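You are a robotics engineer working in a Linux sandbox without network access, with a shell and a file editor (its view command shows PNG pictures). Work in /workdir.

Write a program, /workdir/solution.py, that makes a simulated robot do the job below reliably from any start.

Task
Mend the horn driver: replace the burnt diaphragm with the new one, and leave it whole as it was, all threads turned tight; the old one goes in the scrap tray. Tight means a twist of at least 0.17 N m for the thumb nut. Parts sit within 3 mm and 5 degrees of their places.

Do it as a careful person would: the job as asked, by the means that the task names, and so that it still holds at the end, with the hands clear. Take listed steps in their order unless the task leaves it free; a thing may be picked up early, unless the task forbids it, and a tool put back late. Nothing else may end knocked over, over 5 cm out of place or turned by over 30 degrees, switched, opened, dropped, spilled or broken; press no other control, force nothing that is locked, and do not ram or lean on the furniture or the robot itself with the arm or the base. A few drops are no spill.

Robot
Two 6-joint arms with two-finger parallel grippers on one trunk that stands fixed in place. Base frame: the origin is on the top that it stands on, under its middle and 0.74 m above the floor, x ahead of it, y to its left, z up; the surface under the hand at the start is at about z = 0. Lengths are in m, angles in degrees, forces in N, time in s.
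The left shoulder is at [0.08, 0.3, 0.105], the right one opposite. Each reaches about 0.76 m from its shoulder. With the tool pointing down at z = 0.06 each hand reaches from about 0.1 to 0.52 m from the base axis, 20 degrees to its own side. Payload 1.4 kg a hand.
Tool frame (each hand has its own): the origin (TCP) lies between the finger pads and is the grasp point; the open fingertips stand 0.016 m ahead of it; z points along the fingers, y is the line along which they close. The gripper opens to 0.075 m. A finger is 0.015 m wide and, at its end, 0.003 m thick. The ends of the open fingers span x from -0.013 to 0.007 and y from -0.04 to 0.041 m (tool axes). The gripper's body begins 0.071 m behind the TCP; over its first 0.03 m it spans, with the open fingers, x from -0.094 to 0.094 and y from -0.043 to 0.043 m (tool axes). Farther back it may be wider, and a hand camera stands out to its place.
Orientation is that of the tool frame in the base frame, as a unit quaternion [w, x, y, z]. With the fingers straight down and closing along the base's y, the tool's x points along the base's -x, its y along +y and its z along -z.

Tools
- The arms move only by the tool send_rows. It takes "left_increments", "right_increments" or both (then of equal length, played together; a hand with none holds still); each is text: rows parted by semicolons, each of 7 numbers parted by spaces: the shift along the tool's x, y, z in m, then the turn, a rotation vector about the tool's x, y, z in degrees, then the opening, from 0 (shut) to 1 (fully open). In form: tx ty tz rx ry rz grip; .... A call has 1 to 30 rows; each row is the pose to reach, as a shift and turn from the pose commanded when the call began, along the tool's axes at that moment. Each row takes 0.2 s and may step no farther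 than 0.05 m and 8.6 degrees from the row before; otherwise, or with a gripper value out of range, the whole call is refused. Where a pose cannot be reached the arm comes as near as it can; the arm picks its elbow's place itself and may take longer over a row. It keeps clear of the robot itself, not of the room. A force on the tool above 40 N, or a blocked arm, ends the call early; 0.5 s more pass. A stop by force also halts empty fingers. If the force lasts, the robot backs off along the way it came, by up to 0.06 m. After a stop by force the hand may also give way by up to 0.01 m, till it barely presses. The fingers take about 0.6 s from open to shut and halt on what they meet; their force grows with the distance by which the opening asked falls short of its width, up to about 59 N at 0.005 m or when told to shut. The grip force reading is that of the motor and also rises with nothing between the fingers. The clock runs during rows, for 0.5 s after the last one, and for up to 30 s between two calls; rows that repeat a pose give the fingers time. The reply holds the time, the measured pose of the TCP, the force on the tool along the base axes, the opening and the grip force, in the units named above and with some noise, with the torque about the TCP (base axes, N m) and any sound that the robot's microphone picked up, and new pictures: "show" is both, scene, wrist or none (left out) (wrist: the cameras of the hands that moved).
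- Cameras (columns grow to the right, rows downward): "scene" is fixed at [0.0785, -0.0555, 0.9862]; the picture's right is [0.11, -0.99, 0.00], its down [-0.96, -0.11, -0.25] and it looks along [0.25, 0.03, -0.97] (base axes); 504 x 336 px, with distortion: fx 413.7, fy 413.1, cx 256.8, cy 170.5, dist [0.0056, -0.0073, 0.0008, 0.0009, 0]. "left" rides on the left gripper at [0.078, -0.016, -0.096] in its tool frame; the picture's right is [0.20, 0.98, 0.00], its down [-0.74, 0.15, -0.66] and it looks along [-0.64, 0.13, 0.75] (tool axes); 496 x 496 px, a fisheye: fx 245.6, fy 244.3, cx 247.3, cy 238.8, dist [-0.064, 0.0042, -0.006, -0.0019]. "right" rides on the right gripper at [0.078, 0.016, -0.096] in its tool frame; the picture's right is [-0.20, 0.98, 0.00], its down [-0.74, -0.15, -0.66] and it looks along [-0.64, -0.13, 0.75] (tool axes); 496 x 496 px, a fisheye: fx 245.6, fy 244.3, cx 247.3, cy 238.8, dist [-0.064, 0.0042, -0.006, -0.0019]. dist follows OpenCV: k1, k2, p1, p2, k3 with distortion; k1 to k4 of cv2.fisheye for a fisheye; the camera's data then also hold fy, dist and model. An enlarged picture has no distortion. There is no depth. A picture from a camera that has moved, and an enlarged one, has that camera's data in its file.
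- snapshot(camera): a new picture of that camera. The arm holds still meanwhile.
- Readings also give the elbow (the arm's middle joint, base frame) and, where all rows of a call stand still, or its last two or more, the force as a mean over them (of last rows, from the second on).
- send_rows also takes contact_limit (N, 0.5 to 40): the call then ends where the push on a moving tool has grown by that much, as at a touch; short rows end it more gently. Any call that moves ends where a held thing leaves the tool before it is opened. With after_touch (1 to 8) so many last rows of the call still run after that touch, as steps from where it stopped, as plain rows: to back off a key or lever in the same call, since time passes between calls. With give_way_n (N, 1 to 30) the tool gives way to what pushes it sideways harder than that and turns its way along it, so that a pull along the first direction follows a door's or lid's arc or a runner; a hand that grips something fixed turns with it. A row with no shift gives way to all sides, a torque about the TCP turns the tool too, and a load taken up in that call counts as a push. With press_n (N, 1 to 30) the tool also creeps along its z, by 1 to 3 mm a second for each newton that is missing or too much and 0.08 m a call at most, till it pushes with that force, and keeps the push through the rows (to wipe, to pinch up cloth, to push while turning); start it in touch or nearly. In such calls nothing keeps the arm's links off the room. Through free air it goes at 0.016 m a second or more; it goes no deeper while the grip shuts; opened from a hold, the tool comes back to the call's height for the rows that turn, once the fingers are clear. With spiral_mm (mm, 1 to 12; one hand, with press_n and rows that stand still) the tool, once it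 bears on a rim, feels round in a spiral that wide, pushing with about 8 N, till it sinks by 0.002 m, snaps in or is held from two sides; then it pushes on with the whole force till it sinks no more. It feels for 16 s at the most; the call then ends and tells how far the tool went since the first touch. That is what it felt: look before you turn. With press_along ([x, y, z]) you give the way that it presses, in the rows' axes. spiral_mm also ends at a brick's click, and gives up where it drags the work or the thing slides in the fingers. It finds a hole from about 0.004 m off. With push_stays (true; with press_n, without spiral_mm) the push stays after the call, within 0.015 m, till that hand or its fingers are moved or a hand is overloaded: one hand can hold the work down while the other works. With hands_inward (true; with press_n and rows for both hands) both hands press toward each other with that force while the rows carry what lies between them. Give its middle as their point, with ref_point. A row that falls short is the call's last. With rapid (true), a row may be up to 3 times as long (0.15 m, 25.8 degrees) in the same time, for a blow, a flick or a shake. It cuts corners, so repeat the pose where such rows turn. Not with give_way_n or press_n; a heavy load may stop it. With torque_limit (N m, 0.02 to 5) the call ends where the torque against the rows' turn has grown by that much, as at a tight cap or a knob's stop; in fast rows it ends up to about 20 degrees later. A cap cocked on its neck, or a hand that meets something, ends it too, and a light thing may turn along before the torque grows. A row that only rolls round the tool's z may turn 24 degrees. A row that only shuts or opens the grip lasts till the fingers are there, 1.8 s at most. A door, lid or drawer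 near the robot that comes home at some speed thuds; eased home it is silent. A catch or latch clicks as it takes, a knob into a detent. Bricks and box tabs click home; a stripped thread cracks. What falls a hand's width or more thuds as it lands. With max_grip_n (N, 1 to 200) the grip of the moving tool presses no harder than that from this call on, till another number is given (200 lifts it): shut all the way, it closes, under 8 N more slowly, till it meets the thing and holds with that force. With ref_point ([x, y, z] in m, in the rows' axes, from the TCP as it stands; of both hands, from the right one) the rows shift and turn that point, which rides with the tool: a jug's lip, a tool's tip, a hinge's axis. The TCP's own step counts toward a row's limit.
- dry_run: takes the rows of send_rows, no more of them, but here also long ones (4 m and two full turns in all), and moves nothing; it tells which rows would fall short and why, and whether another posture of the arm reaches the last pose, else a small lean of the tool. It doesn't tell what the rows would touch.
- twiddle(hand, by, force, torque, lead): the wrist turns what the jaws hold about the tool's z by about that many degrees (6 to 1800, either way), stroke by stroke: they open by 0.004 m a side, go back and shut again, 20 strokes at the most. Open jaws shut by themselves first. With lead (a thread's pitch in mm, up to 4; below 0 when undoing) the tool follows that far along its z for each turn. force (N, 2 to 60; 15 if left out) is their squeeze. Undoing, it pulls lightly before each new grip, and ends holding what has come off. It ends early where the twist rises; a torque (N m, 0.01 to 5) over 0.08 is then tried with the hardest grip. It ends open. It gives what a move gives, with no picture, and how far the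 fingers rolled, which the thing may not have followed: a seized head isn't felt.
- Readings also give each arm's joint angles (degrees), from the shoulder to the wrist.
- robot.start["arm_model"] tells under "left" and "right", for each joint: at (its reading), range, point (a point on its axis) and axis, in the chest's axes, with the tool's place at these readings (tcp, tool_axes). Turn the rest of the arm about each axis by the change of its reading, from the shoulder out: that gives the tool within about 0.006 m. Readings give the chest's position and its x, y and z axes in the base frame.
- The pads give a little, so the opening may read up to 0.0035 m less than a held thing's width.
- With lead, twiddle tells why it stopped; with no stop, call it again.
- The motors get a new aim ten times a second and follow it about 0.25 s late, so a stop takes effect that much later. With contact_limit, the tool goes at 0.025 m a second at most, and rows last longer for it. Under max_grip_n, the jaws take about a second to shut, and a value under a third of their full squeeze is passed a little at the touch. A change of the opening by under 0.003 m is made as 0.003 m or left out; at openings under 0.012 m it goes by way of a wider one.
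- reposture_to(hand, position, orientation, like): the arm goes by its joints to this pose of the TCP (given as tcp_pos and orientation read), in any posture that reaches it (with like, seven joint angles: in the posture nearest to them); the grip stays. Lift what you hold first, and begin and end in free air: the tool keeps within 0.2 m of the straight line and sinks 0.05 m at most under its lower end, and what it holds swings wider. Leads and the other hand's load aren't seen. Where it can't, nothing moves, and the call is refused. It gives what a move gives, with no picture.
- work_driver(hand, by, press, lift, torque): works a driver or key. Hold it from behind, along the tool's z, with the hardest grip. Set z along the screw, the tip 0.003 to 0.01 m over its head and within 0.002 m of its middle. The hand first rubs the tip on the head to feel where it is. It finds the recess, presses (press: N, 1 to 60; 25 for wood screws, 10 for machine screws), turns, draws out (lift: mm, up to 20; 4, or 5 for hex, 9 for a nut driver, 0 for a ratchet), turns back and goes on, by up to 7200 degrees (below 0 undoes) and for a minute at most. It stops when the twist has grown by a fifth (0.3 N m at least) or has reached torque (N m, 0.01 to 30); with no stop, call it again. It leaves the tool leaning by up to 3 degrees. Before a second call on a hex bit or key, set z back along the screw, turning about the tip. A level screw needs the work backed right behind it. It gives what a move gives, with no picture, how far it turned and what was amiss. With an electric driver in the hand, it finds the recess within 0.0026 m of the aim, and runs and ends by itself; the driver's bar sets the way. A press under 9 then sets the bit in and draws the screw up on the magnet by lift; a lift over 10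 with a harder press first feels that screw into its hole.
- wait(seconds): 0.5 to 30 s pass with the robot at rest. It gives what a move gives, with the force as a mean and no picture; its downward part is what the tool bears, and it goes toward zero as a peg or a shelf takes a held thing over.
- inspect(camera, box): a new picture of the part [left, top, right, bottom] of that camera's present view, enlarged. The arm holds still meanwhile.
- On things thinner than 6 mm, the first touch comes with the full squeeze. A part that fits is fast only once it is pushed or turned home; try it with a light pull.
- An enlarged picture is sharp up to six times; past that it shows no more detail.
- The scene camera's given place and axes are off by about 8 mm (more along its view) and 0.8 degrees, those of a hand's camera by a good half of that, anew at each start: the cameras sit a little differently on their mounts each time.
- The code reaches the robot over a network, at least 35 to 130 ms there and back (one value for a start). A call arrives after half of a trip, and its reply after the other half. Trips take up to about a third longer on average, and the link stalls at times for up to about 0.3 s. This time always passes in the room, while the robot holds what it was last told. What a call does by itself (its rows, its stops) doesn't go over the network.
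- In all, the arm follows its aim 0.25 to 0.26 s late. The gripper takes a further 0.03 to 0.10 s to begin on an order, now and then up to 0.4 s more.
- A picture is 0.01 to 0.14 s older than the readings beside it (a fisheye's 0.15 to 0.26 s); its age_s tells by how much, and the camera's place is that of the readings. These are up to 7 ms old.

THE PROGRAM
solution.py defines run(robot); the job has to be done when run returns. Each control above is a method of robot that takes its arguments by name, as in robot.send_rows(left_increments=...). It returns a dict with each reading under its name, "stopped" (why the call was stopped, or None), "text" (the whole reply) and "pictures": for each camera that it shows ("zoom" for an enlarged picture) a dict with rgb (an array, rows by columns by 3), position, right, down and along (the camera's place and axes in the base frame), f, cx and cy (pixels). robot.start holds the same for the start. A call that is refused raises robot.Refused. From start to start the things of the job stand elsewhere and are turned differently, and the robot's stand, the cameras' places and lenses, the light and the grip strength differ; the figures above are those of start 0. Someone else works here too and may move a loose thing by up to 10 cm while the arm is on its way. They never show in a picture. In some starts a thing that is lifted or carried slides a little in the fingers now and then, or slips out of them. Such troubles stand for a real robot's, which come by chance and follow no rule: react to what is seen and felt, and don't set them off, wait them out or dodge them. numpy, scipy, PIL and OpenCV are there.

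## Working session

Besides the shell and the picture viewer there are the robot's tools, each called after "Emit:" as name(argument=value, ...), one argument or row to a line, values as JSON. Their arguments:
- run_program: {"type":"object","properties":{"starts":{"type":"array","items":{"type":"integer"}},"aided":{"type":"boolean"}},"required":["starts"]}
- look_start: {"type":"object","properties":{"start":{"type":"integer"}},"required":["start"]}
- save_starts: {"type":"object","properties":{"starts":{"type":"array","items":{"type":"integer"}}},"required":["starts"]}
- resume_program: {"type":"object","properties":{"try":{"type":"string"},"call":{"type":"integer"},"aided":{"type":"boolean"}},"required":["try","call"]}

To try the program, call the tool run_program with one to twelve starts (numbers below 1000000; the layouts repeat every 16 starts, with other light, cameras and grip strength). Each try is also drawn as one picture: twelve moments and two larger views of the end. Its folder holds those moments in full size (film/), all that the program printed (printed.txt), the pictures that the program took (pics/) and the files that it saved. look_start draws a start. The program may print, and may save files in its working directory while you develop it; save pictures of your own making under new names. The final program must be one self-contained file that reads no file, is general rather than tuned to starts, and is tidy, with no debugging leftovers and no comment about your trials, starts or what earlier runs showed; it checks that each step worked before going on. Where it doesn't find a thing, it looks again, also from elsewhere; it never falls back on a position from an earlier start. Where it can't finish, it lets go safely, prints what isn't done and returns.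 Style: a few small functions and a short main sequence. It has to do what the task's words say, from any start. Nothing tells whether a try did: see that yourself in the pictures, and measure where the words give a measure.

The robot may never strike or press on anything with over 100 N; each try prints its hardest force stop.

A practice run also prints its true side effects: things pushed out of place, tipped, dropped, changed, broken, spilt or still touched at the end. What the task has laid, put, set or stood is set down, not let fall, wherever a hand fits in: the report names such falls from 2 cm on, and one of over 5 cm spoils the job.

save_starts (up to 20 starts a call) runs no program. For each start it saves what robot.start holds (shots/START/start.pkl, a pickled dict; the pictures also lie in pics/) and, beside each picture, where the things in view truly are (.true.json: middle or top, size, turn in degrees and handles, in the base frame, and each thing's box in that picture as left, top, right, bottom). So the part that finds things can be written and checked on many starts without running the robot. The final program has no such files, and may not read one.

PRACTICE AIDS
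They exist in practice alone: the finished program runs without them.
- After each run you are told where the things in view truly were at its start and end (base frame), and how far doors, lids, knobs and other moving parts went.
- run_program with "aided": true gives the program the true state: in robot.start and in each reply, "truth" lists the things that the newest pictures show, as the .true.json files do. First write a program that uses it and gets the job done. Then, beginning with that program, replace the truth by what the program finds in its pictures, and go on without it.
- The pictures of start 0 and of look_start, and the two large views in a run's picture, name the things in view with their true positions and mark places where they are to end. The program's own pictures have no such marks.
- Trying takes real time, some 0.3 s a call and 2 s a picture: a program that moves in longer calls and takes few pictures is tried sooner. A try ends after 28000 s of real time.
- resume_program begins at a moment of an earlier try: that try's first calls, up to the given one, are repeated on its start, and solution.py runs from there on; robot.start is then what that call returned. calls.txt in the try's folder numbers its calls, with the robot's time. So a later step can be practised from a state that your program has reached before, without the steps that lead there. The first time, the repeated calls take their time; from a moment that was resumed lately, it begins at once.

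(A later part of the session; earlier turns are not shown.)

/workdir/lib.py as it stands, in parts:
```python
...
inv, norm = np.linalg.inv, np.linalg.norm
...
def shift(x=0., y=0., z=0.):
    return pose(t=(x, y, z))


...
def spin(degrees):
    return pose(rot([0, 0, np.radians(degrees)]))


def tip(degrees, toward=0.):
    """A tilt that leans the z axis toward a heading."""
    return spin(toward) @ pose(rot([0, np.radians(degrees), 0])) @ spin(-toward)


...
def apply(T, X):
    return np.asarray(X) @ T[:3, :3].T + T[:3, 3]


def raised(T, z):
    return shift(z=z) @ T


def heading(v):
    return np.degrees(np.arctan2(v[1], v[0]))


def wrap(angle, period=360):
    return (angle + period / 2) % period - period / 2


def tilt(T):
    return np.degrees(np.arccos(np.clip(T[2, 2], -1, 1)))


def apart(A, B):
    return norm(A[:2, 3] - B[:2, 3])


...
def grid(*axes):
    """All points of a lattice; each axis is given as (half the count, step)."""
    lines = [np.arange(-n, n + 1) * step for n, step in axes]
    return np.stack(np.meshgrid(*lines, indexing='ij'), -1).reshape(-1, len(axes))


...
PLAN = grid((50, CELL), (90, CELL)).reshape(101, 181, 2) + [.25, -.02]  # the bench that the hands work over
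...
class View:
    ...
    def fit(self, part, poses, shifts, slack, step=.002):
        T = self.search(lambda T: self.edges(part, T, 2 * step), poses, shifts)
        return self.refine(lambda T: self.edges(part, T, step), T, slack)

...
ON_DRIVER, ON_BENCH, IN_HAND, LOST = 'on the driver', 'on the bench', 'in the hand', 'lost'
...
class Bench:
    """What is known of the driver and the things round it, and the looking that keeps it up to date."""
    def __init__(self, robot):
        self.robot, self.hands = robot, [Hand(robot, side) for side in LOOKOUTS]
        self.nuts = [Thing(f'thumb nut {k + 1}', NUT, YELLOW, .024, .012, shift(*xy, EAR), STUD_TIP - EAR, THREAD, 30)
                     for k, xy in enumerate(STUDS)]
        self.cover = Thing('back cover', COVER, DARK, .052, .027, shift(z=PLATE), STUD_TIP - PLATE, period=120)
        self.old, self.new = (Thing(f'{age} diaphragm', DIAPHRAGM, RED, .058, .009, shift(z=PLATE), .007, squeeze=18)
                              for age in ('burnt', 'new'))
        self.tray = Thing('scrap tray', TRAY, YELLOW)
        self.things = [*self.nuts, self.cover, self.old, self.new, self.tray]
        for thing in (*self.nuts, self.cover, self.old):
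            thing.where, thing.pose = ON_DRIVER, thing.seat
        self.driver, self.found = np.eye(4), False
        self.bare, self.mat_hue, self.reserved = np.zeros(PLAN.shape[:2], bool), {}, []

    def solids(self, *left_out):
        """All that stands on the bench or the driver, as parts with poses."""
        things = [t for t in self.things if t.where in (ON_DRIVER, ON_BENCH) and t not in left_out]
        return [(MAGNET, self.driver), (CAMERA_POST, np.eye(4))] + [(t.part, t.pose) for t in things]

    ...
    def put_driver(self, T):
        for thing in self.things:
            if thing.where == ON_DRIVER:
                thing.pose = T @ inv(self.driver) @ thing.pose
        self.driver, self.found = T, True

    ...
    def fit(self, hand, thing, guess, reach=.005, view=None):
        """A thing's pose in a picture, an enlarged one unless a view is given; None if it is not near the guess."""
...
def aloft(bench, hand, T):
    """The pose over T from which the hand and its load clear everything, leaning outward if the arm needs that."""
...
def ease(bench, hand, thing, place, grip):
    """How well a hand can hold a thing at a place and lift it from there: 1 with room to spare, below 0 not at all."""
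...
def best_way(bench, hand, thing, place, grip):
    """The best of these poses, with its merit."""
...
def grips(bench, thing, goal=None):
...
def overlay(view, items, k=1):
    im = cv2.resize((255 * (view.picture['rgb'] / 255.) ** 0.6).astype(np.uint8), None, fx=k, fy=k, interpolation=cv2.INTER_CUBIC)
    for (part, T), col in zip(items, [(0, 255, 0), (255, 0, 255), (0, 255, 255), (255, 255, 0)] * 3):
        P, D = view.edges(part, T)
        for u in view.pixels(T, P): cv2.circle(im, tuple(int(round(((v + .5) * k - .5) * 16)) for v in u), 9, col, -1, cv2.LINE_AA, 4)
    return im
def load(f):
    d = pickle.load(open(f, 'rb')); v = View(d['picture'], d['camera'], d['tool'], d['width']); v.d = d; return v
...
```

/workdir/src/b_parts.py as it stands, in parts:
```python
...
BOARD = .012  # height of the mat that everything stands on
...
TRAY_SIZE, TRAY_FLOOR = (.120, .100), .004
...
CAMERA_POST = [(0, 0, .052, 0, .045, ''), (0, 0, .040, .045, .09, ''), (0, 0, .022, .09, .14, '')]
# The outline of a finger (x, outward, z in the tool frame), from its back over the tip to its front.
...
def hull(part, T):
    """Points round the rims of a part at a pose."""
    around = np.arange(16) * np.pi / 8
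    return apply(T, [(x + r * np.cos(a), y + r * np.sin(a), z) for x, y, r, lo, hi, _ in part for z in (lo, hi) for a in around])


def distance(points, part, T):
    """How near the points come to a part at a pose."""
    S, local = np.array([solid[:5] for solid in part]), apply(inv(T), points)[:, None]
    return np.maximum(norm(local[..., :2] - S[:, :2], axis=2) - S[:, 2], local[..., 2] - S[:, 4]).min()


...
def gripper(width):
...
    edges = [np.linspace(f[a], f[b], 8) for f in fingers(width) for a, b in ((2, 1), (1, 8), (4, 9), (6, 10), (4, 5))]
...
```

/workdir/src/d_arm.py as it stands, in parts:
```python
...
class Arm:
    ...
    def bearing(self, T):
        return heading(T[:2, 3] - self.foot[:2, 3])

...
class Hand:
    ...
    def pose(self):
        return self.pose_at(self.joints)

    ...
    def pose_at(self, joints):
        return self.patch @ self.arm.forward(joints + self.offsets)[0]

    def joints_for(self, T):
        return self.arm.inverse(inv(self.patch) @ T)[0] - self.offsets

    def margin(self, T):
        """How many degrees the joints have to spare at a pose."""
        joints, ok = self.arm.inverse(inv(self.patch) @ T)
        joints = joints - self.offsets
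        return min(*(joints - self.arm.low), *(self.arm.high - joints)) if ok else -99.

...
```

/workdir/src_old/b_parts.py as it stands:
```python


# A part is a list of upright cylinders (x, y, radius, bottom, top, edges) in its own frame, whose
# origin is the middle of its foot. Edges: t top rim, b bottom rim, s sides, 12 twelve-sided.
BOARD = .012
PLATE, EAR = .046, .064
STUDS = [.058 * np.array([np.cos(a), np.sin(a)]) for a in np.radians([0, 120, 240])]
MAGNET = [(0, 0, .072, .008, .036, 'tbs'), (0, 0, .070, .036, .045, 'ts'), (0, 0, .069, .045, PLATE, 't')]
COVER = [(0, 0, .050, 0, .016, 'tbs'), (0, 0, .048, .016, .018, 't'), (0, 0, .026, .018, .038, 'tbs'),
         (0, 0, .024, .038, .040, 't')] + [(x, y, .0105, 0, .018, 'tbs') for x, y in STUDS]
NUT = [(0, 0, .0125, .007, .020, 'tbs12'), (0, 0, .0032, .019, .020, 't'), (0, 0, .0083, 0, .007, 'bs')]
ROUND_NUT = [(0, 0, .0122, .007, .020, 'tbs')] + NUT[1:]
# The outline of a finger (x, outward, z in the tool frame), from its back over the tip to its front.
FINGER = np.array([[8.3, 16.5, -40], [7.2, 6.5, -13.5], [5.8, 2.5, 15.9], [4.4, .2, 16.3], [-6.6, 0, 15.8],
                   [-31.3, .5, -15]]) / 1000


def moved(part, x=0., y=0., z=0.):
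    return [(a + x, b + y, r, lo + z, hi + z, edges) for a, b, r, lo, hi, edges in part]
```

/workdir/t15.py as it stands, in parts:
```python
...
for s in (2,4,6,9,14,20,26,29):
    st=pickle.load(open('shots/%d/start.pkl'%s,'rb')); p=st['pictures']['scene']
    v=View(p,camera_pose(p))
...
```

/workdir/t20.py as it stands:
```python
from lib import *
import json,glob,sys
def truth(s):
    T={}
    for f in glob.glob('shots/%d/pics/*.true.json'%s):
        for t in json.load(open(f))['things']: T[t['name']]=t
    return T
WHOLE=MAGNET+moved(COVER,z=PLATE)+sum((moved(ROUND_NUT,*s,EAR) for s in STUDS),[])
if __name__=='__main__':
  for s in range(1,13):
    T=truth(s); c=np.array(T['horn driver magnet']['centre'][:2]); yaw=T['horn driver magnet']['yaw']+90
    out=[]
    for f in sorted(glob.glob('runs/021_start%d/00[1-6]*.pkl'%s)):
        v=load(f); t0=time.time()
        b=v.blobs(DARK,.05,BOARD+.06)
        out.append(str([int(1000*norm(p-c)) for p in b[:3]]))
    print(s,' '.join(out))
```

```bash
    """For each hand the best grip (the tool's pose in the thing's frame) to take a thing and put it at a goal; the best first."""
    found = []
    for hand in bench.hands:
        options = []
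        for lean in LEANS:
            plain = grasp([0, 0, thing.height], 0, lean)
            there = 1 if goal is None else best_way(bench, hand, thing, goal, plain)[0]
            for merit, P in ways(bench, hand, thing, thing.pose, plain):
                grip = inv(thing.pose) @ P @ plain
                if thing is bench.cover and goal is not None:
                    there = ease(bench, hand, thing, goal, grip)
                options.append((min(merit, there) - abs(lean) / 250 - apart(P, hand.arm.foot) / 2, min(merit, there), grip))
            if max(option[1] for option in options) > .97:
                break
        score, merit, grip = max(options, key=lambda option: option[0])
        found += [(score, hand, grip)] * (merit > .15)
    return [(hand, grip) for _, hand, grip in sorted(found, key=lambda f: -f[0])]


def parking(bench, hand, thing, grip):
    """A pose on the bare mat at which a hand can set a thing down, clear of everything else; None if there is none."""
    room = cv2.distanceTransform(np.uint8(np.pad(bench.bare, 1)), cv2.DIST_L2, 5)[1:-1, 1:-1] * CELL
    taken = [(t.pose, t.radius) for t in bench.things if t.where == ON_BENCH and t not in (thing, bench.tray)]
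    for T, radius in taken + [(bench.driver, .08)] + bench.reserved * (thing is not bench.cover):
        room = np.minimum(room, norm(PLAN - T[:2, 3], axis=2) - radius)
    room -= thing.radius
    cost = np.abs(norm(PLAN - hand.arm.foot[:2, 3], axis=2) - .28) + norm(PLAN - bench.driver[:2, 3], axis=2) / 4 - 4 * np.minimum(room, .035)
    best = (.15, None)
    for _ in range(12):
        cost[room < .004] = np.inf
        if best[0] > .89 or cost.min() == np.inf:
            break
        xy = PLAN.reshape(-1, 2)[cost.argmin()]
        best = max(best, best_way(bench, hand, thing, shift(*xy, BOARD), grip), key=lambda way: way[0])
        room[norm(PLAN - xy, axis=2) < .02] = 0
    return best[1]
E
python3 - <<'E'
s=open('/workdir/src/b_parts.py').read()
s=s.replace("""CAMERA_POST = [""","""FAR_SIDE = .44  # the hands stay short of a wall that leans away from here, like the leaflet behind the mat
CAMERA_POST = [""")
s=s.replace('''FINGER_ROOT = np.array([[12, 0, -70], [12, 30, -70], [-75, 0, -70], [-75, 30, -70]]) / 1000
''','''FINGER_ROOT = np.array([[12, 0, -70], [12, 30, -70], [-75, 0, -70], [-75, 30, -70]]) / 1000
BODY = grid((5, .02), (3, .02), (1, .03)) - [0, 0, .101]  # points through the gripper's body and its camera
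''')
s=s.replace('''def gripper(width):
    """Points on the fingers, the gripper's body and its camera, in the tool frame."""
    edges = [np.linspace(f[a], f[b], 8) for f in fingers(width) for a, b in ((2, 1), (1, 8), (4, 9), (6, 10), (4, 5))]
    return np.vstack(edges + [grid((5, .02), (3, .02), (1, .03)) - [0, 0, .101]])
''','''def gripper(width):
    """Points all over the gripper, in the tool frame."""
    edges = [np.linspace(f[a], f[b], 8) for f in fingers(width) for a, b in ((2, 1), (1, 8), (4, 9), (6, 10), (4, 5))]
    return np.vstack(edges + [BODY])
''')
open('/workdir/src/b_parts.py','w').write(s)
s=open('/workdir/src/f_move.py').read()
s=s.replace('''    points = apply(T, gripper(thing.opening + .004))
    body = points[len(points) - BODY_POINTS:]
''','''    points, body = apply(T, gripper(thing.opening + .004)), apply(T, BODY)
''')
open('/workdir/src/f_move.py','w').write(s)
E
cat > src/g_job.py <<'E'


# ---------------------------------------------------------------- handling

def reach(bench, thing, choose):
    """Brings open fingers round a thing, with the hand and the grip that choose() gives for it as it lies."""
    for _ in range(4):
        if thing.where == LOST:
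            find(bench, thing)
        (hand, grip), before = choose(), thing.pose
        go(bench, hand, raised(before @ grip, .04))
        hand.grip(thing.opening)
        hand.step(raised(before @ grip, thing.top - thing.height + .016), pace=.012)
        bench.locate(hand, thing)
        if apart(before, thing.pose) < .012 and abs(tilt(before) - tilt(thing.pose)) < 4:
            break
    else:
        raise Mishap(f'the {thing.name} does not stay put')
    if thing is not bench.cover:
        thing.pose = thing.pose @ spin(heading((inv(thing.pose) @ before)[:, 0]))
    T = thing.pose @ grip
    hand.settle(raised(T, thing.top - thing.height + .010), .0015)
    hand.settle(T)
    return hand, grip


def lift(bench, hand, thing, pull=.02):
    """Shuts the fingers on a thing, and lifts it once a light pull has shown that it is loose."""
    hand.grip(thing.width - .006, thing.squeeze)
    if not -.004 < hand.width - thing.width < .003:
        raise Mishap(f'the fingers did not meet the {thing.name}')
    start = hand.pose
    for height in np.arange(.008, pull + .001, .004):
        hand.step(raised(start, height), free=False)
        if hand.pose[2, 3] - start[2, 3] > .0025:
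            break
    else:
        raise Mishap(f'the {thing.name} does not come loose')
    hand.load, hand.held, thing.where = thing, inv(start) @ thing.pose, IN_HAND
    hand.step(raised(start, thing.entry + .008), pace=.005)
    bench.feel(hand)


def release(bench, hand):
    """Lets go of a load that something bears, and draws the fingers up off it."""
    thing, T = hand.load, hand.pose
    hand.step(T, free=False)
    hand.grip(min(thing.opening, thing.width + .012), thing.squeeze)
    hand.load = None
    bench.note(thing, T @ hand.held)
    hand.step(raised(T, thing.top - thing.height + .016))


def set_down(bench, hand, place):
    """Sets a load down at a place that the hand is over, and checks that it stands there."""
    thing = hand.load
    hand.step(raised(place @ inv(hand.held), .03), pace=.012)
    bench.feel(hand)
    T = place @ inv(hand.held)
    hand.settle(raised(T, .009), .002)
    if hand.lower(T, .004) > .006:
        raise Mishap(f'something is in the way of the {thing.name}')
    release(bench, hand)
    bench.locate(hand, thing)


def park(bench, hand):
    """Sets a load down on the bare mat."""
    place = parking(bench, hand, hand.load, inv(hand.held))
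    for _ in range(3):
        if place is None:
            break
        go(bench, hand, place @ inv(hand.held))
        bench.overview(hand)
        if bench.bare[norm(PLAN - place[:2, 3], axis=2) < hand.load.radius].mean() > .95:
            return set_down(bench, hand, place)
        place = parking(bench, hand, hand.load, inv(hand.held))
    raise Mishap(f'there is no room for the {hand.load.name}')


def grip_to_park(bench, thing):
    """A hand and a grip with which a thing can be taken and parked, and the place for it."""
    for hand, grip in grips(bench, thing):
        place = parking(bench, hand, thing, grip)
        if place is not None:
            return hand, grip, place
    raise Mishap(f'no hand can take the {thing.name}')


def take(bench, thing, goal=None):
    """Takes a thing up so that it can be put at the pose goal(), or else parked; gives the hand that holds it."""
    for hand in bench.hands:
        if hand.load is thing:
            return hand
    hand, grip = reach(bench, thing, lambda: ((goal and grips(bench, thing, goal())) or [grip_to_park(bench, thing)[:2]])[0])
    threaded = thing in bench.nuts and thing.where == ON_DRIVER
    if threaded:
        run_off(bench, hand, thing, grip)
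    lift(bench, hand, thing, .008 if threaded else .02)
    return hand


def bring(bench, thing, goal):
    """Brings a thing over the pose goal(), by way of the mat if no grip serves at both ends; gives the hand and that pose."""
    for _ in range(3):
        hand = take(bench, thing, goal)
        if thing is bench.cover:
            merit, place = ease(bench, hand, thing, goal(), inv(hand.held)), goal()
        else:
            merit, place = best_way(bench, hand, thing, goal(), inv(hand.held))
        if merit > 0:
            go(bench, hand, raised(place @ inv(hand.held), thing.entry + .01))
            return hand, place
        park(bench, hand)
    raise Mishap(f'the {thing.name} cannot be brought to its place')


def insert(bench, thing):
    """Brings a thing to its seat and lowers it onto its guides till it rests; gives the hand, which still holds it."""
    hand, place = bring(bench, thing, lambda: bench.driver @ thing.seat)
    place = inv(bench.driver) @ place
    for aside in ((0, 0), (0, 0), (1, 0), (-1, 0), (0, 1), (0, -1)):
        for turn in range(5):
            bench.sight(hand)
            bench.feel(hand)
            T = shift(*.001 * np.array(aside)) @ bench.driver @ place @ inv(hand.held)
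            hover = raised(T, thing.entry + .003)
            if apart(hand.pose, hover) < .0007 and hand.error(hover) < .002:
                break
            if apart(hand.pose, hover) > .004:
                hand.step(raised(hover, .006))
            hand.settle(hover, .0005)
        if hand.lower(T) < thing.rest + .0025:
            return hand
        hand.step(hover)
    raise Mishap(f'the {thing.name} does not go onto its seat')


# ---------------------------------------------------------------- threads

TIGHT = .42  # N m as read, which leaves well over 0.17 N m when the wrist's own friction is taken off


class Wrench:
    """A hand at a nut on its stud, which it turns stroke by stroke about the stud's axis."""

    def __init__(self, bench, hand, nut, grip):
        self.hand, self.nut, self.grip, self.seat = hand, nut, grip, bench.driver @ nut.seat
        self.ahead = hand.arm.bearing(self.seat) - heading(-(self.seat @ grip)[:, 0])
        self.low, self.high = (sign * next((a for a in range(105, 20, -5) if self.can(sign * a)), 20) for sign in (-1, 1))

    def tool(self, turn, rise):
        return raised(self.seat, rise) @ spin(self.ahead + turn) @ self.grip

    def can(self, turn):
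        return min(self.hand.margin(self.tool(turn, rise)) for rise in (0, THREAD)) > 2

    @property
    def turn(self):
        return wrap(heading((inv(self.tool(0, 0) @ inv(self.grip)) @ self.hand.goal @ inv(self.grip))[:, 0]))

    def stroke(self, turn, rise, shut, **options):
        """Shuts or opens the fingers, then swings to a turn and a height; tells why it stopped early."""
        hand = self.hand
        start = (self.turn, (hand.goal @ inv(self.grip))[2, 3] - self.seat[2, 3])
        n = int(abs(turn - start[0]) / (22 if options.get('rapid') else 8)) + 1
        way = [hand.aim] + [hand.joints_for(self.tool(*at)) for at in np.linspace(start, (turn, rise), n + 1)[1:]]
        return hand.play(way, self.nut.width + (-.006 if shut else .012), free=not shut, **options)

    def wind_up(self):
        """Turns on in small steps after the twist has risen; tells whether the nut is then tight."""
        start = self.turn
        while self.turn > max(self.low - 8, start - 45):
            self.hand.play([self.hand.joints_for(pose(t=self.seat[:3, 3]) @ spin(-3) @ pose(t=-self.seat[:3, 3]) @ self.hand.goal)], free=False)
            if self.hand.reading('wrist_torque')[2] > TIGHT:
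                return True
        return False


def run_off(bench, hand, nut, grip):
    """Turns a nut till it lies loose on its stud, and leaves the open fingers round it."""
    wrench = Wrench(bench, hand, nut, grip)
    rise = min(THREAD, nut.pose[2, 3] - wrench.seat[2, 3])
    while rise < THREAD + 1.3 * PITCH:
        wrench.stroke(wrench.low, min(rise, .005), False, rapid=True)
        rise += PITCH * (wrench.high - wrench.low) / 360
        wrench.stroke(wrench.high, min(rise, .005), True, rapid=True)
    wrench.stroke(0, .005, False, rapid=True)
    nut.pose = raised(wrench.seat, THREAD) @ spin(wrench.ahead)
    bench.sight(hand)
    hand.settle(nut.pose @ grip)


def run_on(bench, hand, nut, grip):
    """Turns a nut that is on its stud down till it is tight, and draws the fingers up off it."""
    wrench = Wrench(bench, hand, nut, grip)
    rise, tight = nut.pose[2, 3] - wrench.seat[2, 3], False
    while not tight and rise > -3 * PITCH:
        wrench.stroke(wrench.high, max(rise, 0), False, rapid=True)
        rise -= PITCH * (wrench.high - wrench.low) / 360
        stopped = wrench.stroke(wrench.low, max(rise, 0) - .002, True, torque_limit=.15)
        tight = (stopped or hand.reading('wrist_torque')[2] > .2) and wrench.wind_up()
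    hand.grip(nut.width + .012)
    wrench.stroke(0, .002, False, rapid=True)
    hand.step(wrench.tool(0, .022))
    nut.pose = wrench.seat
    return tight


# ---------------------------------------------------------------- the job

def survey(bench, _):
    for hand in bench.hands:
        hand.travel(hand.home)
    for hand, view in tour(bench):
        for thing in (bench.new, bench.tray):
            if thing.where == LOST:
                bench.spot(hand, thing, view)
    if not all(hand.sightings for hand in bench.hands):
        raise Mishap('the driver is nowhere to be seen')
    for thing in (bench.new, bench.tray):
        if thing.where == LOST:
            find(bench, thing)
    bench.reserved = [(grip_to_park(bench, bench.cover)[2], bench.cover.radius)]


def take_off(bench, thing):
    if thing.where == LOST:
        find(bench, thing)
    if thing.where != ON_BENCH or apart(thing.pose, bench.driver) < .1:
        park(bench, take(bench, thing))


def scrap(bench, thing):
    tray = bench.tray
    for _ in range(3):
        hand, place = bring(bench, thing, lambda: raised(tray.pose, TRAY_FLOOR))
        before = tray.pose
        if not bench.spot(hand, tray, bench.overview(hand)):
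            find(bench, tray)
        elif apart(before, tray.pose) < .02:
            set_down(bench, hand, shift(*(tray.pose - before)[:3, 3]) @ place)
            if apart(thing.pose, tray.pose) < .03:
                return
    raise Mishap(f'the {thing.name} is not in the tray')


def check_seated(bench, hand, thing):
    bench.locate(hand, thing)
    if thing.where != ON_DRIVER or thing.pose[2, 3] - (bench.driver @ thing.seat)[2, 3] > .002:
        raise Mishap(f'the {thing.name} is not down on its seat')
    thing.pose = bench.driver @ thing.seat


def put_on(bench, thing):
    hand = insert(bench, thing)
    release(bench, hand)
    check_seated(bench, hand, thing)


def screw_on(bench, nut):
    hand = insert(bench, nut)
    grip = inv(hand.held)
    hand.load, nut.where, nut.pose = None, ON_DRIVER, raised(bench.driver @ nut.seat, THREAD)
    tight = run_on(bench, hand, nut, grip)
    check_seated(bench, hand, nut)
    if not tight:
        raise Mishap(f'the {nut.name} does not get tight')


def recover(bench):
    """Frees the hands after a mishap; one that still has its load keeps it."""
    for hand in bench.hands:
        hand.reply, hand.moving = bench.robot.wait(seconds=1), False
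        hand.play([hand.joints], free=False)
        if hand.load and hand.width < hand.load.width - .004:
            hand.load.where, hand.load.pose, hand.load = LOST, hand.pose @ hand.held, None
        elif hand.load is None and hand.opening < hand.width + .002:
            hand.play([hand.aim], min(WIDEST, hand.width + .012), free=False)


def attempt(bench, step, thing):
    for left in (3, 2, 1, 0):
        try:
            return step(bench, thing)
        except Mishap as mishap:
            print(f'{mishap}; {"trying again" if left else "giving up"}')
            recover(bench)
            if not left:
                raise


def withdraw(bench):
    """Sets down whatever is still held, and takes the hands clear."""
    for hand in bench.hands:
        for step in [lambda: hand.load and park(bench, hand), lambda: cross(bench, hand, hand.home)]:
            try:
                step()
            except Mishap as mishap:
                print(mishap)


def run(robot):
    bench = Bench(robot)
    steps = [('find the driver, the new diaphragm and the tray', survey, None)]
    steps += [(f'take off the {thing.name}', take_off, thing) for thing in (*bench.nuts, bench.cover)]
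    steps += [('scrap the burnt diaphragm', scrap, bench.old)]
    steps += [(f'put on the {thing.name}', put_on, thing) for thing in (bench.new, bench.cover)]
    steps += [(f'tighten the {nut.name}', screw_on, nut) for nut in bench.nuts]
    try:
        while steps:
            attempt(bench, *steps[0][1:])
            steps.pop(0)
    except Mishap:
        print('Not done: ' + '; '.join(step[0] for step in steps))
    withdraw(bench)
    if not steps:
        print('The driver is mended.')
E
cat > mk.sh <<'E'
#!/bin/sh
# ./mk.sh            -> clean program;   ./mk.sh dev/x.py ... -> with the development helpers
SRC="src/a_geo.py src/b_parts.py src/c_vis.py src/d_arm.py src/e_bench.py src/f_move.py src/g_job.py"
if [ $# -eq 0 ]; then cat $SRC > solution.py; else cat $SRC src/dbg.py "$@" > solution.py; fi
cat $SRC src/dbg.py > lib.py
E
./mk.sh; wc solution.py
```

```text
 1174  7136 54330 solution.py
```

```bash
cd /workdir && cat > t21.py <<'E'
from t20 import *
def world(s):
    class R: start=pickle.load(open('shots/%d/start.pkl'%s,'rb'))
    b=Bench(R); T=truth(s); m=T['horn driver magnet']
    b.put_driver(shift(*m['centre'][:2],BOARD)@spin(m['yaw']+90))
    n=T['new diaphragm']; tl=n['tilt']
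    b.new.where=ON_BENCH; b.new.pose=shift(*n['centre'])@tip(tl,180)@shift(z=-.0105)
    t=T['scrap tray']; b.tray.where=ON_BENCH; b.tray.pose=shift(*t['centre'][:2],BOARD)@spin(t['yaw'])
    mid=np.array([.32 if t['centre'][0]>.36 else .27,-.02])
    b.bare=(np.abs(PLAN-mid)<[.144,.30]).all(2)&~(np.abs(PLAN-t['centre'][:2])<[.055,.065]).all(2)
    return b
def desc(h,T):
    return '%s r%.2f turn%+4.0f lean%3.0f m%2.0f'%(h.side[0],apart(T,h.arm.foot),wrap(heading(-T[:3,0])-h.arm.bearing(T)),180-tilt(T),h.margin(T))
def dip(b,h,t,g,A,B):
    h.load,h.held,h.opening=t,inv(g),t.width; w=t.where; t.where=IN_HAND
    P,Q=aloft(b,h,A@g),aloft(b,h,B@g); q0,q1=h.joints_for(P),h.joints_for(Q)
    bulk=np.vstack([gripper(t.width),hull(t.part,inv(g))])
    d=min(min(distance(apply(h.pose_at(q),bulk),*s) for s in b.solids()) for q in np.linspace(q0,q1,15))
    h.load=None;t.where=w
    return 'aloft m%.0f/%.0f gap%.0f'%(h.margin(P),h.margin(Q),d*1000)
if __name__=='__main__':
  for s in map(int,sys.argv[1:]):
    b=world(s); t0=time.time()
    b.reserved=[(grip_to_park(b,b.cover)[2],b.cover.radius)]
    print('start',s,b.driver[:2,3])
    for t in (*b.nuts,b.cover):
        h,g,P=grip_to_park(b,t); ex=''
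        if t in b.nuts: w=Wrench(b,h,t,g); ex='%d..%d'%(w.low,w.high)
        print('  ',t.name[-5:],desc(h,t.pose@g),ex,'->',P[:2,3],desc(h,P@g),dip(b,h,t,g,t.pose,P))
        t.where,t.pose=ON_BENCH,P
    for t,goal in ((b.old,raised(b.tray.pose,TRAY_FLOOR)),(b.new,b.driver@b.new.seat),(b.cover,b.driver@b.cover.seat))+tuple((n,b.driver@n.seat) for n in b.nuts):
        G=grips(b,t,goal)
        if not G: print('  ',t.name,'NO DIRECT GRIP'); h,g,P=grip_to_park(b,t); print('     via',desc(h,t.pose@g),P[:2,3]); t.pose=P; G=grips(b,t,goal)
        h,g=G[0]; m,P=best_way(b,h,t,goal,g) if t is not b.cover else (ease(b,h,t,goal,g),goal)
        if t in (b.old,b.new,b.cover) or m<.9: print('  ',t.name[:5],desc(h,t.pose@g),'e%.2f'%ease(b,h,t,t.pose,g),'->',desc(h,P@g),'e%.2f'%m,dip(b,h,t,g,t.pose,P))
        t.where,t.pose=(ON_BENCH if t is b.old else ON_DRIVER),goal
    print('   %.1fs'%(time.time()-t0))
E
(python3 t21.py 0 3 4 7 > /tmp/a.txt & python3 t21.py 9 10 11 12 > /tmp/b.txt; wait); cat /tmp/a.txt /tmp/b.txt
```

```text
start 0 [0.3 0. ]
   nut 1 l r0.41 turn  +0 lean  8 m15 -105..105 -> [0.17 0.04] l r0.28 turn  +0 lean  8 m40 aloft m6/18 gap15
   nut 2 l r0.32 turn  +0 lean  0 m15 -105..105 -> [0.22 0.1 ] l r0.25 turn +75 lean  0 m34 aloft m7/11 gap21
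   nut 3 r r0.33 turn  +0 lean  0 m14 -105..105 -> [ 0.18 -0.05] r r0.28 turn +25 lean  0 m32 aloft m6/10 gap21
   cover l r0.38 turn  +0 lean  4 m14  -> [0.31 0.18] l r0.28 turn  +0 lean  4 m33 aloft m4/13 gap12
   burnt r r0.39 turn  +0 lean  0 m11 e1.00 -> r r0.28 turn  +0 lean  0 m32 e1.00 aloft m6/13 gap16
   new d l r0.19 turn  +0 lean  0 m34 e1.00 -> l r0.38 turn +25 lean  0 m13 e0.97 aloft m13/3 gap17
start 9 [0.33 0.04]
   nut 1 l r0.43 turn  +0 lean  8 m12 -105..105 -> [0.2  0.06] l r0.28 turn  +0 lean  8 m40 aloft m2/18 gap16
   nut 2 l r0.33 turn  +0 lean  0 m14 -105..105 -> [0.23 0.12] l r0.25 turn +75 lean  0 m34 aloft m6/11 gap20
   nut 3 r r0.37 turn  +0 lean  4 m15 -105..105 -> [ 0.24 -0.08] r r0.28 turn  +0 lean  4 m36 aloft m6/14 gap21
   cover l r0.38 turn  +0 lean  4 m15  -> [0.32 0.2 ] l r0.28 turn  +0 lean  4 m33 aloft m5/13 gap12
   burnt r r0.43 turn  +0 lean  4 m 9 e1.00 -> r r0.28 turn  +0 lean  4 m36 e1.00 aloft m3/17 gap17Traceback (most recent call last):
  File "/workdir/t21.py", line 32, in <module>
    G=grips(b,t,goal)
  File "/workdir/lib.py", line 836, in grips
    found += [(score, hand, grip)] * (merit > .15)
             ~~~~~~~~~~~~~~~~~~~~~~^~~~~~~~~~~~~~~
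TypeError: can't multiply sequence by non-int of type 'numpy.bool'
Traceback (most recent call last):
  File "/workdir/t21.py", line 32, in <module>
    G=grips(b,t,goal)
  File "/workdir/lib.py", line 836, in grips
    found += [(score, hand, grip)] * (merit > .15)
             ~~~~~~~~~~~~~~~~~~~~~~^~~~~~~~~~~~~~~
TypeError: can't multiply sequence by non-int of type 'numpy.bool'
```

```bash
cd /workdir && python3 - <<'E'
s=open('/workdir/src/f_move.py').read()
s=s.replace('''        found += [(score, hand, grip)] * (merit > .15)
''','''        if merit > .15:
            found.append((score, hand, grip))
''')
s=s.replace('''    cost = np.abs(norm(PLAN - hand.arm.foot[:2, 3], axis=2) - .28) + norm(PLAN - bench.driver[:2, 3], axis=2) / 4 - 4 * np.minimum(room, .035)
''','''    out, away = (norm(PLAN - T[:2, 3], axis=2) for T in (hand.arm.foot, bench.driver))
    cost = np.abs(out - .27) / 2 + np.abs(away - .19) - 4 * np.minimum(room, .04)
''')
open('/workdir/src/f_move.py','w').write(s)
E
./mk.sh; (python3 t21.py 0 3 4 7 > /tmp/a.txt & python3 t21.py 9 10 11 12 > /tmp/b.txt; wait); cat /tmp/a.txt /tmp/b.txt
```

```text
start 0 [0.3 0. ]
   nut 1 l r0.41 turn  +0 lean  8 m15 -105..105 -> [0.18 0.05] l r0.27 turn  +0 lean  8 m41 aloft m6/18 gap15
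   nut 2 l r0.32 turn  +0 lean  0 m15 -105..105 -> [ 0.18 -0.14] l r0.46 turn +75 lean  0 m12 aloft m7/5 gap13
   nut 3 r r0.33 turn  +0 lean  0 m14 -105..105 -> [ 0.25 -0.14] r r0.25 turn +25 lean  0 m33 aloft m6/11 gap21
   cover l r0.38 turn  +0 lean  4 m14  -> [0.3  0.18] l r0.27 turn  +0 lean  4 m33 aloft m4/13 gap12
   burnt r r0.39 turn  +0 lean  0 m11 e1.00 -> r r0.28 turn  +0 lean  0 m32 e1.00 aloft m6/13 gap16
   new d l r0.19 turn  +0 lean  0 m34 e1.00 -> l r0.38 turn +25 lean  0 m13 e0.97 aloft m13/3 gap17
   back  l r0.27 turn  +0 lean  4 m33 e1.00 -> l r0.38 turn  +0 lean  4 m14 e1.00 aloft m13/4 gap12
   4.4s
start 3 [ 0.33 -0.06]
   nut 1 r r0.39 turn  +0 lean  4 m12 -105..105 -> [ 0.22 -0.22] r r0.18 turn  +0 lean  4 m36 aloft m4/13 gap19
   nut 2 l r0.39 turn  +0 lean  4 m12 -105..105 -> [0.35 0.13] l r0.34 turn  +0 lean  4 m32 aloft m3/11 gap21
   nut 3 r r0.30 turn  +0 lean  0 m16 -105..105 -> [ 0.18 -0.06] r r0.27 turn  +0 lean  0 m32 aloft m9/10 gap21
   cover r r0.36 turn  +0 lean  4 m17  -> [0.24 0.11] r r0.45 turn +75 lean  4 m14 aloft m7/7 gap11
   burnt r r0.36 turn +25 lean  0 m16 e1.00 -> r r0.28 turn  +0 lean  0 m32 e1.00 aloft m6/13 gap15
   new d l r0.16 turn +24 lean 24 m30 e1.00 -> l r0.44 turn  +0 lean  8 m14 e1.00 aloft m13/8 gap23
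   back  l r0.26 turn +50 lean 16 m39 e1.00 -> l r0.44 turn -43 lean 16 m19 e1.00 aloft m19/8 gap12
   5.5s
start 4 [ 0.21 -0.06]
   nut 1 r r0.32 turn  +0 lean  0 m15 -105..105 -> [ 0.23 -0.25] r r0.17 turn  +0 lean  0 m33 aloft m7/10 gap19
   nut 2 r r0.32 turn  +0 lean  0 m15 -105..105 -> [ 0.36 -0.13] r r0.35 turn  +0 lean  0 m26 aloft m7/5 gap12
   nut 3 r r0.23 turn  +0 lean  0 m19 -105..105 -> [0.19 0.13] r r0.45 turn +50 lean  0 m12 aloft m11/4 gap16
   cover r r0.29 turn  +0 lean  0 m18  -> [0.33 0.05] r r0.44 turn+100 lean  0 m16 aloft m8/4 gap12
   burnt r r0.29 turn +25 lean  0 m22 e1.00 -> r r0.28 turn  +0 lean  0 m32 e1.00 aloft m13/13 gap12
   new d l r0.20 turn +25 lean 17 m37 e1.00 -> l r0.39 turn +25 lean  0 m11 e0.97 aloft m13/6 gap17
   back  l r0.37 turn  +0 lean  8 m32 e1.00 -> l r0.39 turn -71 lean  8 m15 e1.00 aloft m12/5 gap11
   5.5s
start 7 [ 0.34 -0.03]
   nut 1 r r0.43 turn  +0 lean 12 m18 -90..90 -> [ 0.22 -0.08] r r0.27 turn  +0 lean 12 m45 aloft m9/22 gap16
   nut 2 l r0.38 turn  +0 lean  4 m14 -105..105 -> [0.29 0.15] l r0.27 turn  +0 lean  4 m36 aloft m6/14 gap21
   nut 3 r r0.34 turn  -0 lean  0 m13 -105..105 -> [0.23 0.12] r r0.45 turn +50 lean  0 m11 aloft m5/3 gap13
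   cover r r0.39 turn  +0 lean  8 m19  -> [ 0.25 -0.19] r r0.22 turn  +0 lean  8 m37 aloft m9/16 gap12
   burnt r r0.39 turn  +0 lean  0 m10 e1.00 -> r r0.32 turn  +0 lean  0 m28 e1.00 aloft m4/10 gap18
   new d l r0.27 turn +22 lean 30 m47 e1.00 -> l r0.43 turn  +0 lean  8 m16 e1.00 aloft m24/5 gap20
   back  r r0.22 turn  +0 lean  8 m37 e1.00 -> r r0.39 turn  +0 lean  8 m19 e1.00 aloft m16/9 gap12
   5.5s
start 9 [0.33 0.04]
   nut 1 l r0.43 turn  +0 lean  8 m12 -105..105 -> [0.34 0.22] l r0.29 turn  +0 lean  8 m40 aloft m2/18 gap21
   nut 2 l r0.33 turn  +0 lean  0 m14 -105..105 -> [0.18 0.06] l r0.27 turn -25 lean  0 m32 aloft m6/10 gap20
   nut 3 r r0.37 turn  +0 lean  4 m15 -105..105 -> [ 0.26 -0.14] r r0.26 turn  +0 lean  4 m37 aloft m6/14 gap21
   cover l r0.38 turn  +0 lean  4 m15  -> [0.23 0.18] l r0.20 turn  +0 lean  4 m33 aloft m5/13 gap12
   burnt r r0.43 turn  +0 lean  4 m 9 e1.00 -> r r0.28 turn  +0 lean  4 m36 e1.00 aloft m3/17 gap17
   new d r r0.24 turn -29 lean 18 m26 e0.99 -> r r0.43 turn+100 lean 16 m16 e0.90 aloft m3/6 gap14
   back  l r0.20 turn  +0 lean  4 m33 e1.00 -> l r0.38 turn  +0 lean  4 m15 e1.00 aloft m13/5 gap12
   5.5s
start 10 [0.27 0.  ]
   nut 1 r r0.40 turn  +0 lean  4 m11 -105..105 -> [ 0.23 -0.18] r r0.20 turn  +0 lean  4 m37 aloft m3/14 gap19
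   nut 2 l r0.31 turn  +0 lean  0 m16 -105..105 -> [0.18 0.17] l r0.18 turn  +0 lean  0 m33 aloft m8/10 gap21
   nut 3 r r0.31 turn  +0 lean  0 m16 -105..105 -> [ 0.27 -0.14] r r0.27 turn  +0 lean  0 m32 aloft m8/10 gap21
   cover l r0.36 turn  +0 lean  4 m17  -> [0.3  0.18] l r0.27 turn  +0 lean  4 m33 aloft m7/13 gap12
   burnt r r0.37 turn +25 lean  0 m15 e1.00 -> r r0.27 turn  +0 lean  0 m32 e1.00 aloft m5/13 gap14
   new diaphragm NO DIRECT GRIPTraceback (most recent call last):
  File "/workdir/t21.py", line 33, in <module>
    if not G: print('  ',t.name,'NO DIRECT GRIP'); h,g,P=grip_to_park(b,t); print('     via',desc(h,t.pose@g),P[:2,3]); t.pose=P; G=grips(b,t,goal)
                                                         ~~~~~~~~~~~~^^^^^
  File "/workdir/lib.py", line 945, in grip_to_park
    raise Mishap(f'no hand can take the {thing.name}')
lib.Mishap: no hand can take the new diaphragm
```

```bash
cd /workdir && cat > t22.py <<'E'
from t20 import *
ims=[]
for f in ['runs/021_start10/003_left.pkl','runs/021_start10/006_right.pkl']:
    v=load(f); T=truth(10); m=T['horn driver magnet']; D=shift(*m['centre'][:2],BOARD)@spin(m['yaw']+90)
    P,q=v.fit(WHOLE,[D],grid((15,.003),(15,.003),(4,.005)),[.02]*3+[.1]*3); v.camera=D@inv(P)@v.camera; v.tool=D@inv(P)@v.tool
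    post=[(x,y,r,lo,hi,'tbs') for x,y,r,lo,hi,_ in CAMERA_POST]
    im=overlay(v,[(post,np.eye(4)),(WHOLE,D)],k=2); ims.append(im)
ims=[ims[0][:600,:500],ims[1][:600,492:]]
sc=cv2.imread('shots/10/pics/000_scene.png')[:,:,::-1]; 
sc=cv2.resize(sc[100:336,250:450],(500,600),interpolation=cv2.INTER_CUBIC)
cv2.imwrite('v/a.png',np.hstack(ims+[sc])[:,:,::-1])
E
python3 t22.py
```

```text
(no output)
```

View /workdir/v/a.png

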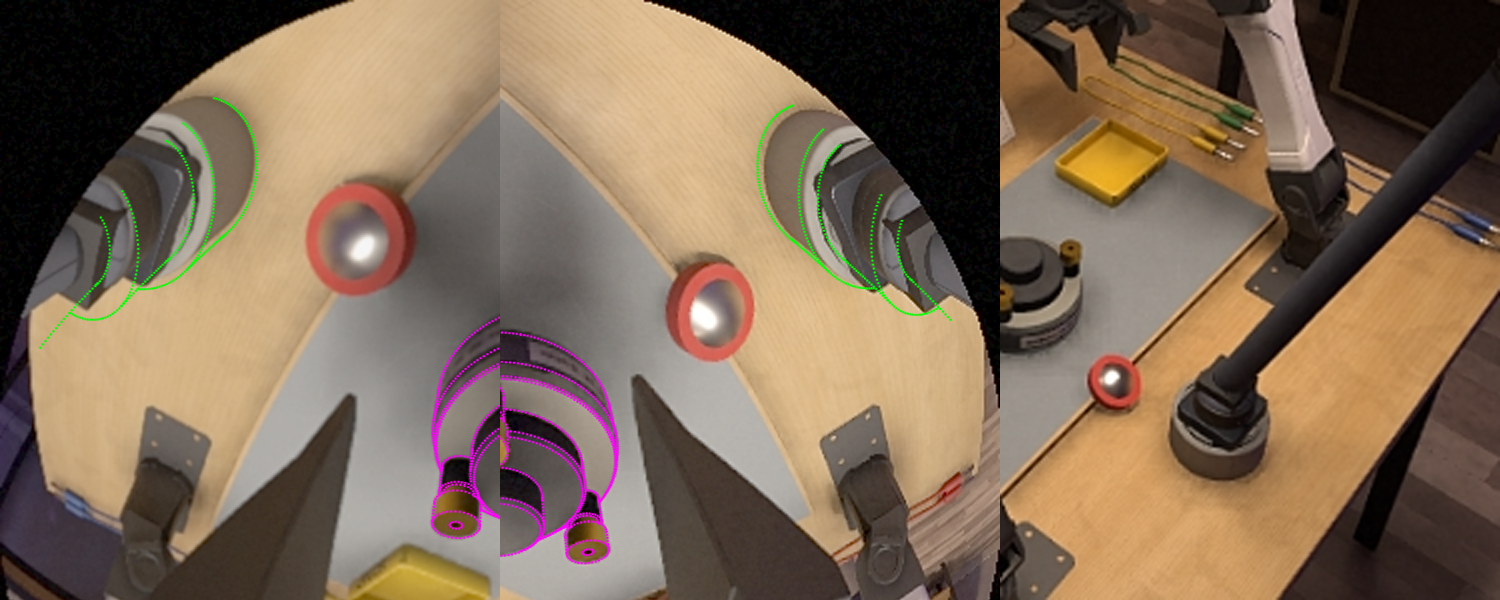

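```bash
cd /workdir && python3 - <<'E'
s=open('/workdir/src/b_parts.py').read()
s=s.replace("""CAMERA_POST = [(0, 0, .052, 0, .045, ''), (0, 0, .040, .045, .09, ''), (0, 0, .022, .09, .14, '')]""",
"""CAMERA_POST = [(0, 0, .052, 0, .040, ''), (0, 0, .038, .040, .055, ''), (0, 0, .028, .055, .082, ''), (-.025, 0, .022, .082, .13, '')]""")
s=s.replace("""BODY = grid((5, .02), (3, .02), (1, .03)) - [0, 0, .101]  # points through the gripper's body and its camera
""","""# Points through the gripper's body and its camera.
BODY = np.array([(x, y, z - .101) for x, y, z in grid((5, .02), (3, .02), (1, .03)) if x < .03 or abs(y) < .05])
""")
open('/workdir/src/b_parts.py','w').write(s)
s=open('/workdir/src/f_move.py').read()
s=s.replace("cost = np.abs(out - .27) / 2 + np.abs(away - .19) - 4 * np.minimum(room, .04)","cost = 8 * (out - .26) ** 2 + np.abs(away - .19) / 2 - 2 * np.minimum(room, .04)")
open('/workdir/src/f_move.py','w').write(s)
E
./mk.sh; (python3 t21.py 0 3 4 5 > /tmp/a.txt & python3 t21.py 10 11 12 14 > /tmp/b.txt; wait); cat /tmp/a.txt /tmp/b.txt | cut -c1-125
```

```text
start 0 [0.3 0. ]
   nut 1 l r0.41 turn  +0 lean  8 m15 -105..105 -> [0.18 0.05] l r0.27 turn  +0 lean  8 m41 aloft m6/18 gap15
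   nut 2 l r0.32 turn  +0 lean  0 m15 -105..105 -> [0.37 0.23] l r0.31 turn  +0 lean  0 m29 aloft m7/8 gap21
   nut 3 r r0.33 turn  +0 lean  0 m14 -105..105 -> [ 0.23 -0.15] r r0.23 turn  +0 lean  0 m34 aloft m6/11 gap21
   cover l r0.38 turn  +0 lean  4 m14  -> [0.27 0.18] l r0.24 turn  +0 lean  4 m34 aloft m4/13 gap12
   burnt r r0.39 turn  +0 lean  0 m11 e1.00 -> r r0.28 turn  +0 lean  0 m32 e1.00 aloft m6/13 gap16
   new d l r0.19 turn  +0 lean  0 m34 e1.00 -> l r0.38 turn +25 lean  0 m13 e0.97 aloft m13/3 gap17
   back  l r0.24 turn  +0 lean  4 m34 e1.00 -> l r0.38 turn  +0 lean  4 m14 e1.00 aloft m13/4 gap12
   4.1s
start 3 [ 0.33 -0.06]
   nut 1 r r0.39 turn  +0 lean  4 m12 -105..105 -> [ 0.18 -0.04] r r0.29 turn  +0 lean  4 m36 aloft m4/14 gap14
   nut 2 l r0.39 turn  +0 lean  4 m12 -105..105 -> [0.24 0.11] l r0.26 turn  +0 lean  4 m37 aloft m3/14 gap21
   nut 3 r r0.30 turn  +0 lean  0 m16 -105..105 -> [ 0.15 -0.08] r r0.24 turn  +0 lean  0 m33 aloft m9/11 gap21
   cover r r0.36 turn  +0 lean  4 m17  -> [ 0.21 -0.16] r r0.20 turn  +0 lean  4 m33 aloft m7/12 gap12
   burnt r r0.36 turn +25 lean  0 m16 e1.00 -> r r0.28 turn  +0 lean  0 m32 e1.00 aloft m6/13 gap15
   new d l r0.16 turn +24 lean 24 m30 e1.00 -> l r0.44 turn  +0 lean  8 m14 e1.00 aloft m13/8 gap23
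   back  r r0.20 turn  +0 lean  4 m33 e1.00 -> r r0.36 turn  +0 lean  4 m17 e1.00 aloft m12/7 gap12
   4.4s
start 4 [ 0.21 -0.06]
   nut 1 r r0.32 turn  +0 lean  0 m15 -105..105 -> [ 0.33 -0.13] r r0.31 turn  +0 lean  0 m29 aloft m7/8 gap19
   nut 2 r r0.32 turn  +0 lean  0 m15 -105..105 -> [ 0.29 -0.15] r r0.27 turn  +0 lean  0 m32 aloft m7/10 gap13
   nut 3 r r0.23 turn  +0 lean  0 m19 -105..105 -> [ 0.37 -0.15] r r0.34 turn  +0 lean  0 m27 aloft m11/5 gap15
   cover r r0.29 turn  +0 lean  0 m18  -> [ 0.2  -0.22] r r0.16 turn  +0 lean  0 m29 aloft m8/8 gap12
   burnt r r0.29 turn +25 lean  0 m22 e1.00 -> r r0.28 turn  +0 lean  0 m32 e1.00 aloft m13/13 gap12
   new d l r0.20 turn +25 lean 17 m37 e1.00 -> l r0.39 turn +25 lean  0 m11 e0.97 aloft m13/6 gap17
   back  r r0.16 turn  +0 lean  0 m29 e1.00 -> r r0.29 turn  -0 lean  0 m18 e1.00 aloft m8/8 gap12
   4.8s
start 5 [ 0.23 -0.05]
   nut 1 r r0.34 turn  +0 lean  0 m13 -105..105 -> [ 0.33 -0.13] r r0.32 turn  +0 lean  0 m29 aloft m5/7 gap20
   nut 2 r r0.32 turn  +0 lean  0 m15 -105..105 -> [ 0.29 -0.15] r r0.28 turn  +0 lean  0 m32 aloft m7/10 gap12
   nut 3 r r0.24 turn  +0 lean  0 m19 -105..105 -> [ 0.34 -0.16] r r0.31 turn +50 lean  0 m30 aloft m11/9 gap20
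   cover r r0.30 turn  +0 lean  0 m17  -> [ 0.2  -0.21] r r0.17 turn  +0 lean  0 m29 aloft m8/8 gap12
   burnt r r0.30 turn  +0 lean  0 m21 e1.00 -> r r0.28 turn  +0 lean  0 m32 e1.00 aloft m12/13 gap15
   new d l r0.22 turn +25 lean 23 m37 e1.00 -> l r0.39 turn  +0 lean  0 m11 e1.00 aloft m13/5 gap16
   back  r r0.17 turn  +0 lean  0 m29 e1.00 -> r r0.30 turn  +0 lean  0 m17 e1.00 aloft m8/8 gap12
   5.0s
start 10 [0.27 0.  ]
   nut 1 r r0.40 turn  +0 lean  4 m11 -105..105 -> [ 0.24 -0.15] r r0.23 turn  +0 lean  4 m37 aloft m3/14 gap19
   nut 2 l r0.31 turn  +0 lean  0 m16 -105..105 -> [0.18 0.1 ] l r0.23 turn -50 lean  0 m34 aloft m8/11 gap21
   nut 3 r r0.31 turn  +0 lean  0 m16 -105..105 -> [ 0.31 -0.14] r r0.29 turn  +0 lean  0 m31 aloft m8/9 gap21
   cover l r0.36 turn  +0 lean  4 m17  -> [0.3  0.18] l r0.27 turn  +0 lean  4 m33 aloft m7/13 gap12
   burnt r r0.37 turn +25 lean  0 m15 e1.00 -> r r0.27 turn  +0 lean  0 m32 e1.00 aloft m5/13 gap14
   new d l r0.28 turn -77 lean 11 m46 e1.00 -> l r0.36 turn  +0 lean 24 m48 e1.00 aloft m23/38 gap17
   back  l r0.27 turn  -0 lean  4 m33 e1.00 -> l r0.36 turn  +0 lean  4 m17 e1.00 aloft m13/7 gap12
   5.5s
start 11 [ 0.34 -0.07]
   nut 1 r r0.40 turn  +0 lean  8 m16 -105..105 -> [ 0.22 -0.12] r r0.24 turn  +0 lean  8 m41 aloft m8/18 gap16
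   nut 2 r r0.38 turn  +0 lean  4 m13 -105..105 -> [ 0.21 -0.07] r r0.28 turn  +0 lean  4 m36 aloft m5/14 gap19
   nut 3 r r0.31 turn  +0 lean  0 m16 -105..105 -> [ 0.22 -0.01] r r0.33 turn  +0 lean  0 m27 aloft m8/6 gap18
   cover r r0.36 turn  +0 lean  4 m17  -> [ 0.25 -0.23] r r0.20 turn  +0 lean  4 m33 aloft m7/12 gap12
   burnt r r0.36 turn  +0 lean  0 m15 e1.00 -> r r0.32 turn  +0 lean  0 m28 e1.00 aloft m5/10 gap18
   new d l r0.28 turn  +0 lean 12 m45 e1.00 -> l r0.46 turn  +0 lean 12 m18 e1.00 aloft m25/6 gap18
   back  r r0.20 turn  +0 lean  4 m33 e1.00 -> r r0.36 turn  +0 lean  4 m17 e1.00 aloft m12/7 gap12
   5.4s
start 12 [ 0.35 -0.03]
   nut 1 r r0.41 turn  +0 lean  8 m15 -105..105 -> [ 0.23 -0.08] r r0.27 turn  -0 lean  8 m41 aloft m7/18 gap15
   nut 2 l r0.40 turn  +0 lean  8 m16 -105..105 -> [0.26 0.14] l r0.26 turn  +0 lean  8 m41 aloft m8/18 gap19
   nut 3 r r0.35 turn  +0 lean  0 m12 -105..105 -> [ 0.2 -0.1] r r0.24 turn  +0 lean  0 m33 aloft m4/11 gap20
   cover r r0.40 turn  +0 lean  8 m18  -> [ 0.25 -0.19] r r0.22 turn  +0 lean  8 m37 aloft m8/16 gap12
   burnt r r0.40 turn  +0 lean  0 m 9 e1.00 -> r r0.32 turn  -0 lean  0 m28 e1.00 aloft m3/10 gap14
   new d r r0.27 turn -24 lean 20 m40 e1.00 -> r r0.40 turn  +0 lean  0 m 9 e1.00 aloft m17/3 gap17
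   back  r r0.22 turn  +0 lean  8 m37 e1.00 -> r r0.40 turn  +0 lean  8 m18 e1.00 aloft m16/8 gap12
   5.0s
start 14 [ 0.31 -0.04]
   nut 1 r r0.40 turn  +0 lean  4 m10 -105..105 -> [0.18 0.02] r r0.34 turn  +0 lean  4 m32 aloft m7/11 gap13
   nut 2 r r0.38 turn  +0 lean  4 m14 -105..105 -> [ 0.34 -0.16] r r0.31 turn  +0 lean  4 m34 aloft m5/13 gap13
   nut 3 r r0.30 turn  +0 lean  0 m16 -105..105 -> [ 0.15 -0.02] r r0.29 turn  +0 lean  0 m31 aloft m8/9 gap21
   cover r r0.36 turn  +0 lean  4 m17  -> [ 0.21 -0.17] r r0.20 turn  +0 lean  4 m33 aloft m7/12 gap12
   burnt r r0.36 turn  +0 lean  0 m15 e1.00 -> r r0.27 turn  +0 lean  0 m32 e1.00 aloft m6/13 gap17
   new d r r0.26 turn  +0 lean  0 m33 e1.00 -> r r0.36 turn  +0 lean  0 m15 e1.00 aloft m14/6 gap18
   back  r r0.20 turn  +0 lean  4 m33 e1.00 -> r r0.36 turn  +0 lean  4 m17 e1.00 aloft m12/7 gap12
   4.2s
```

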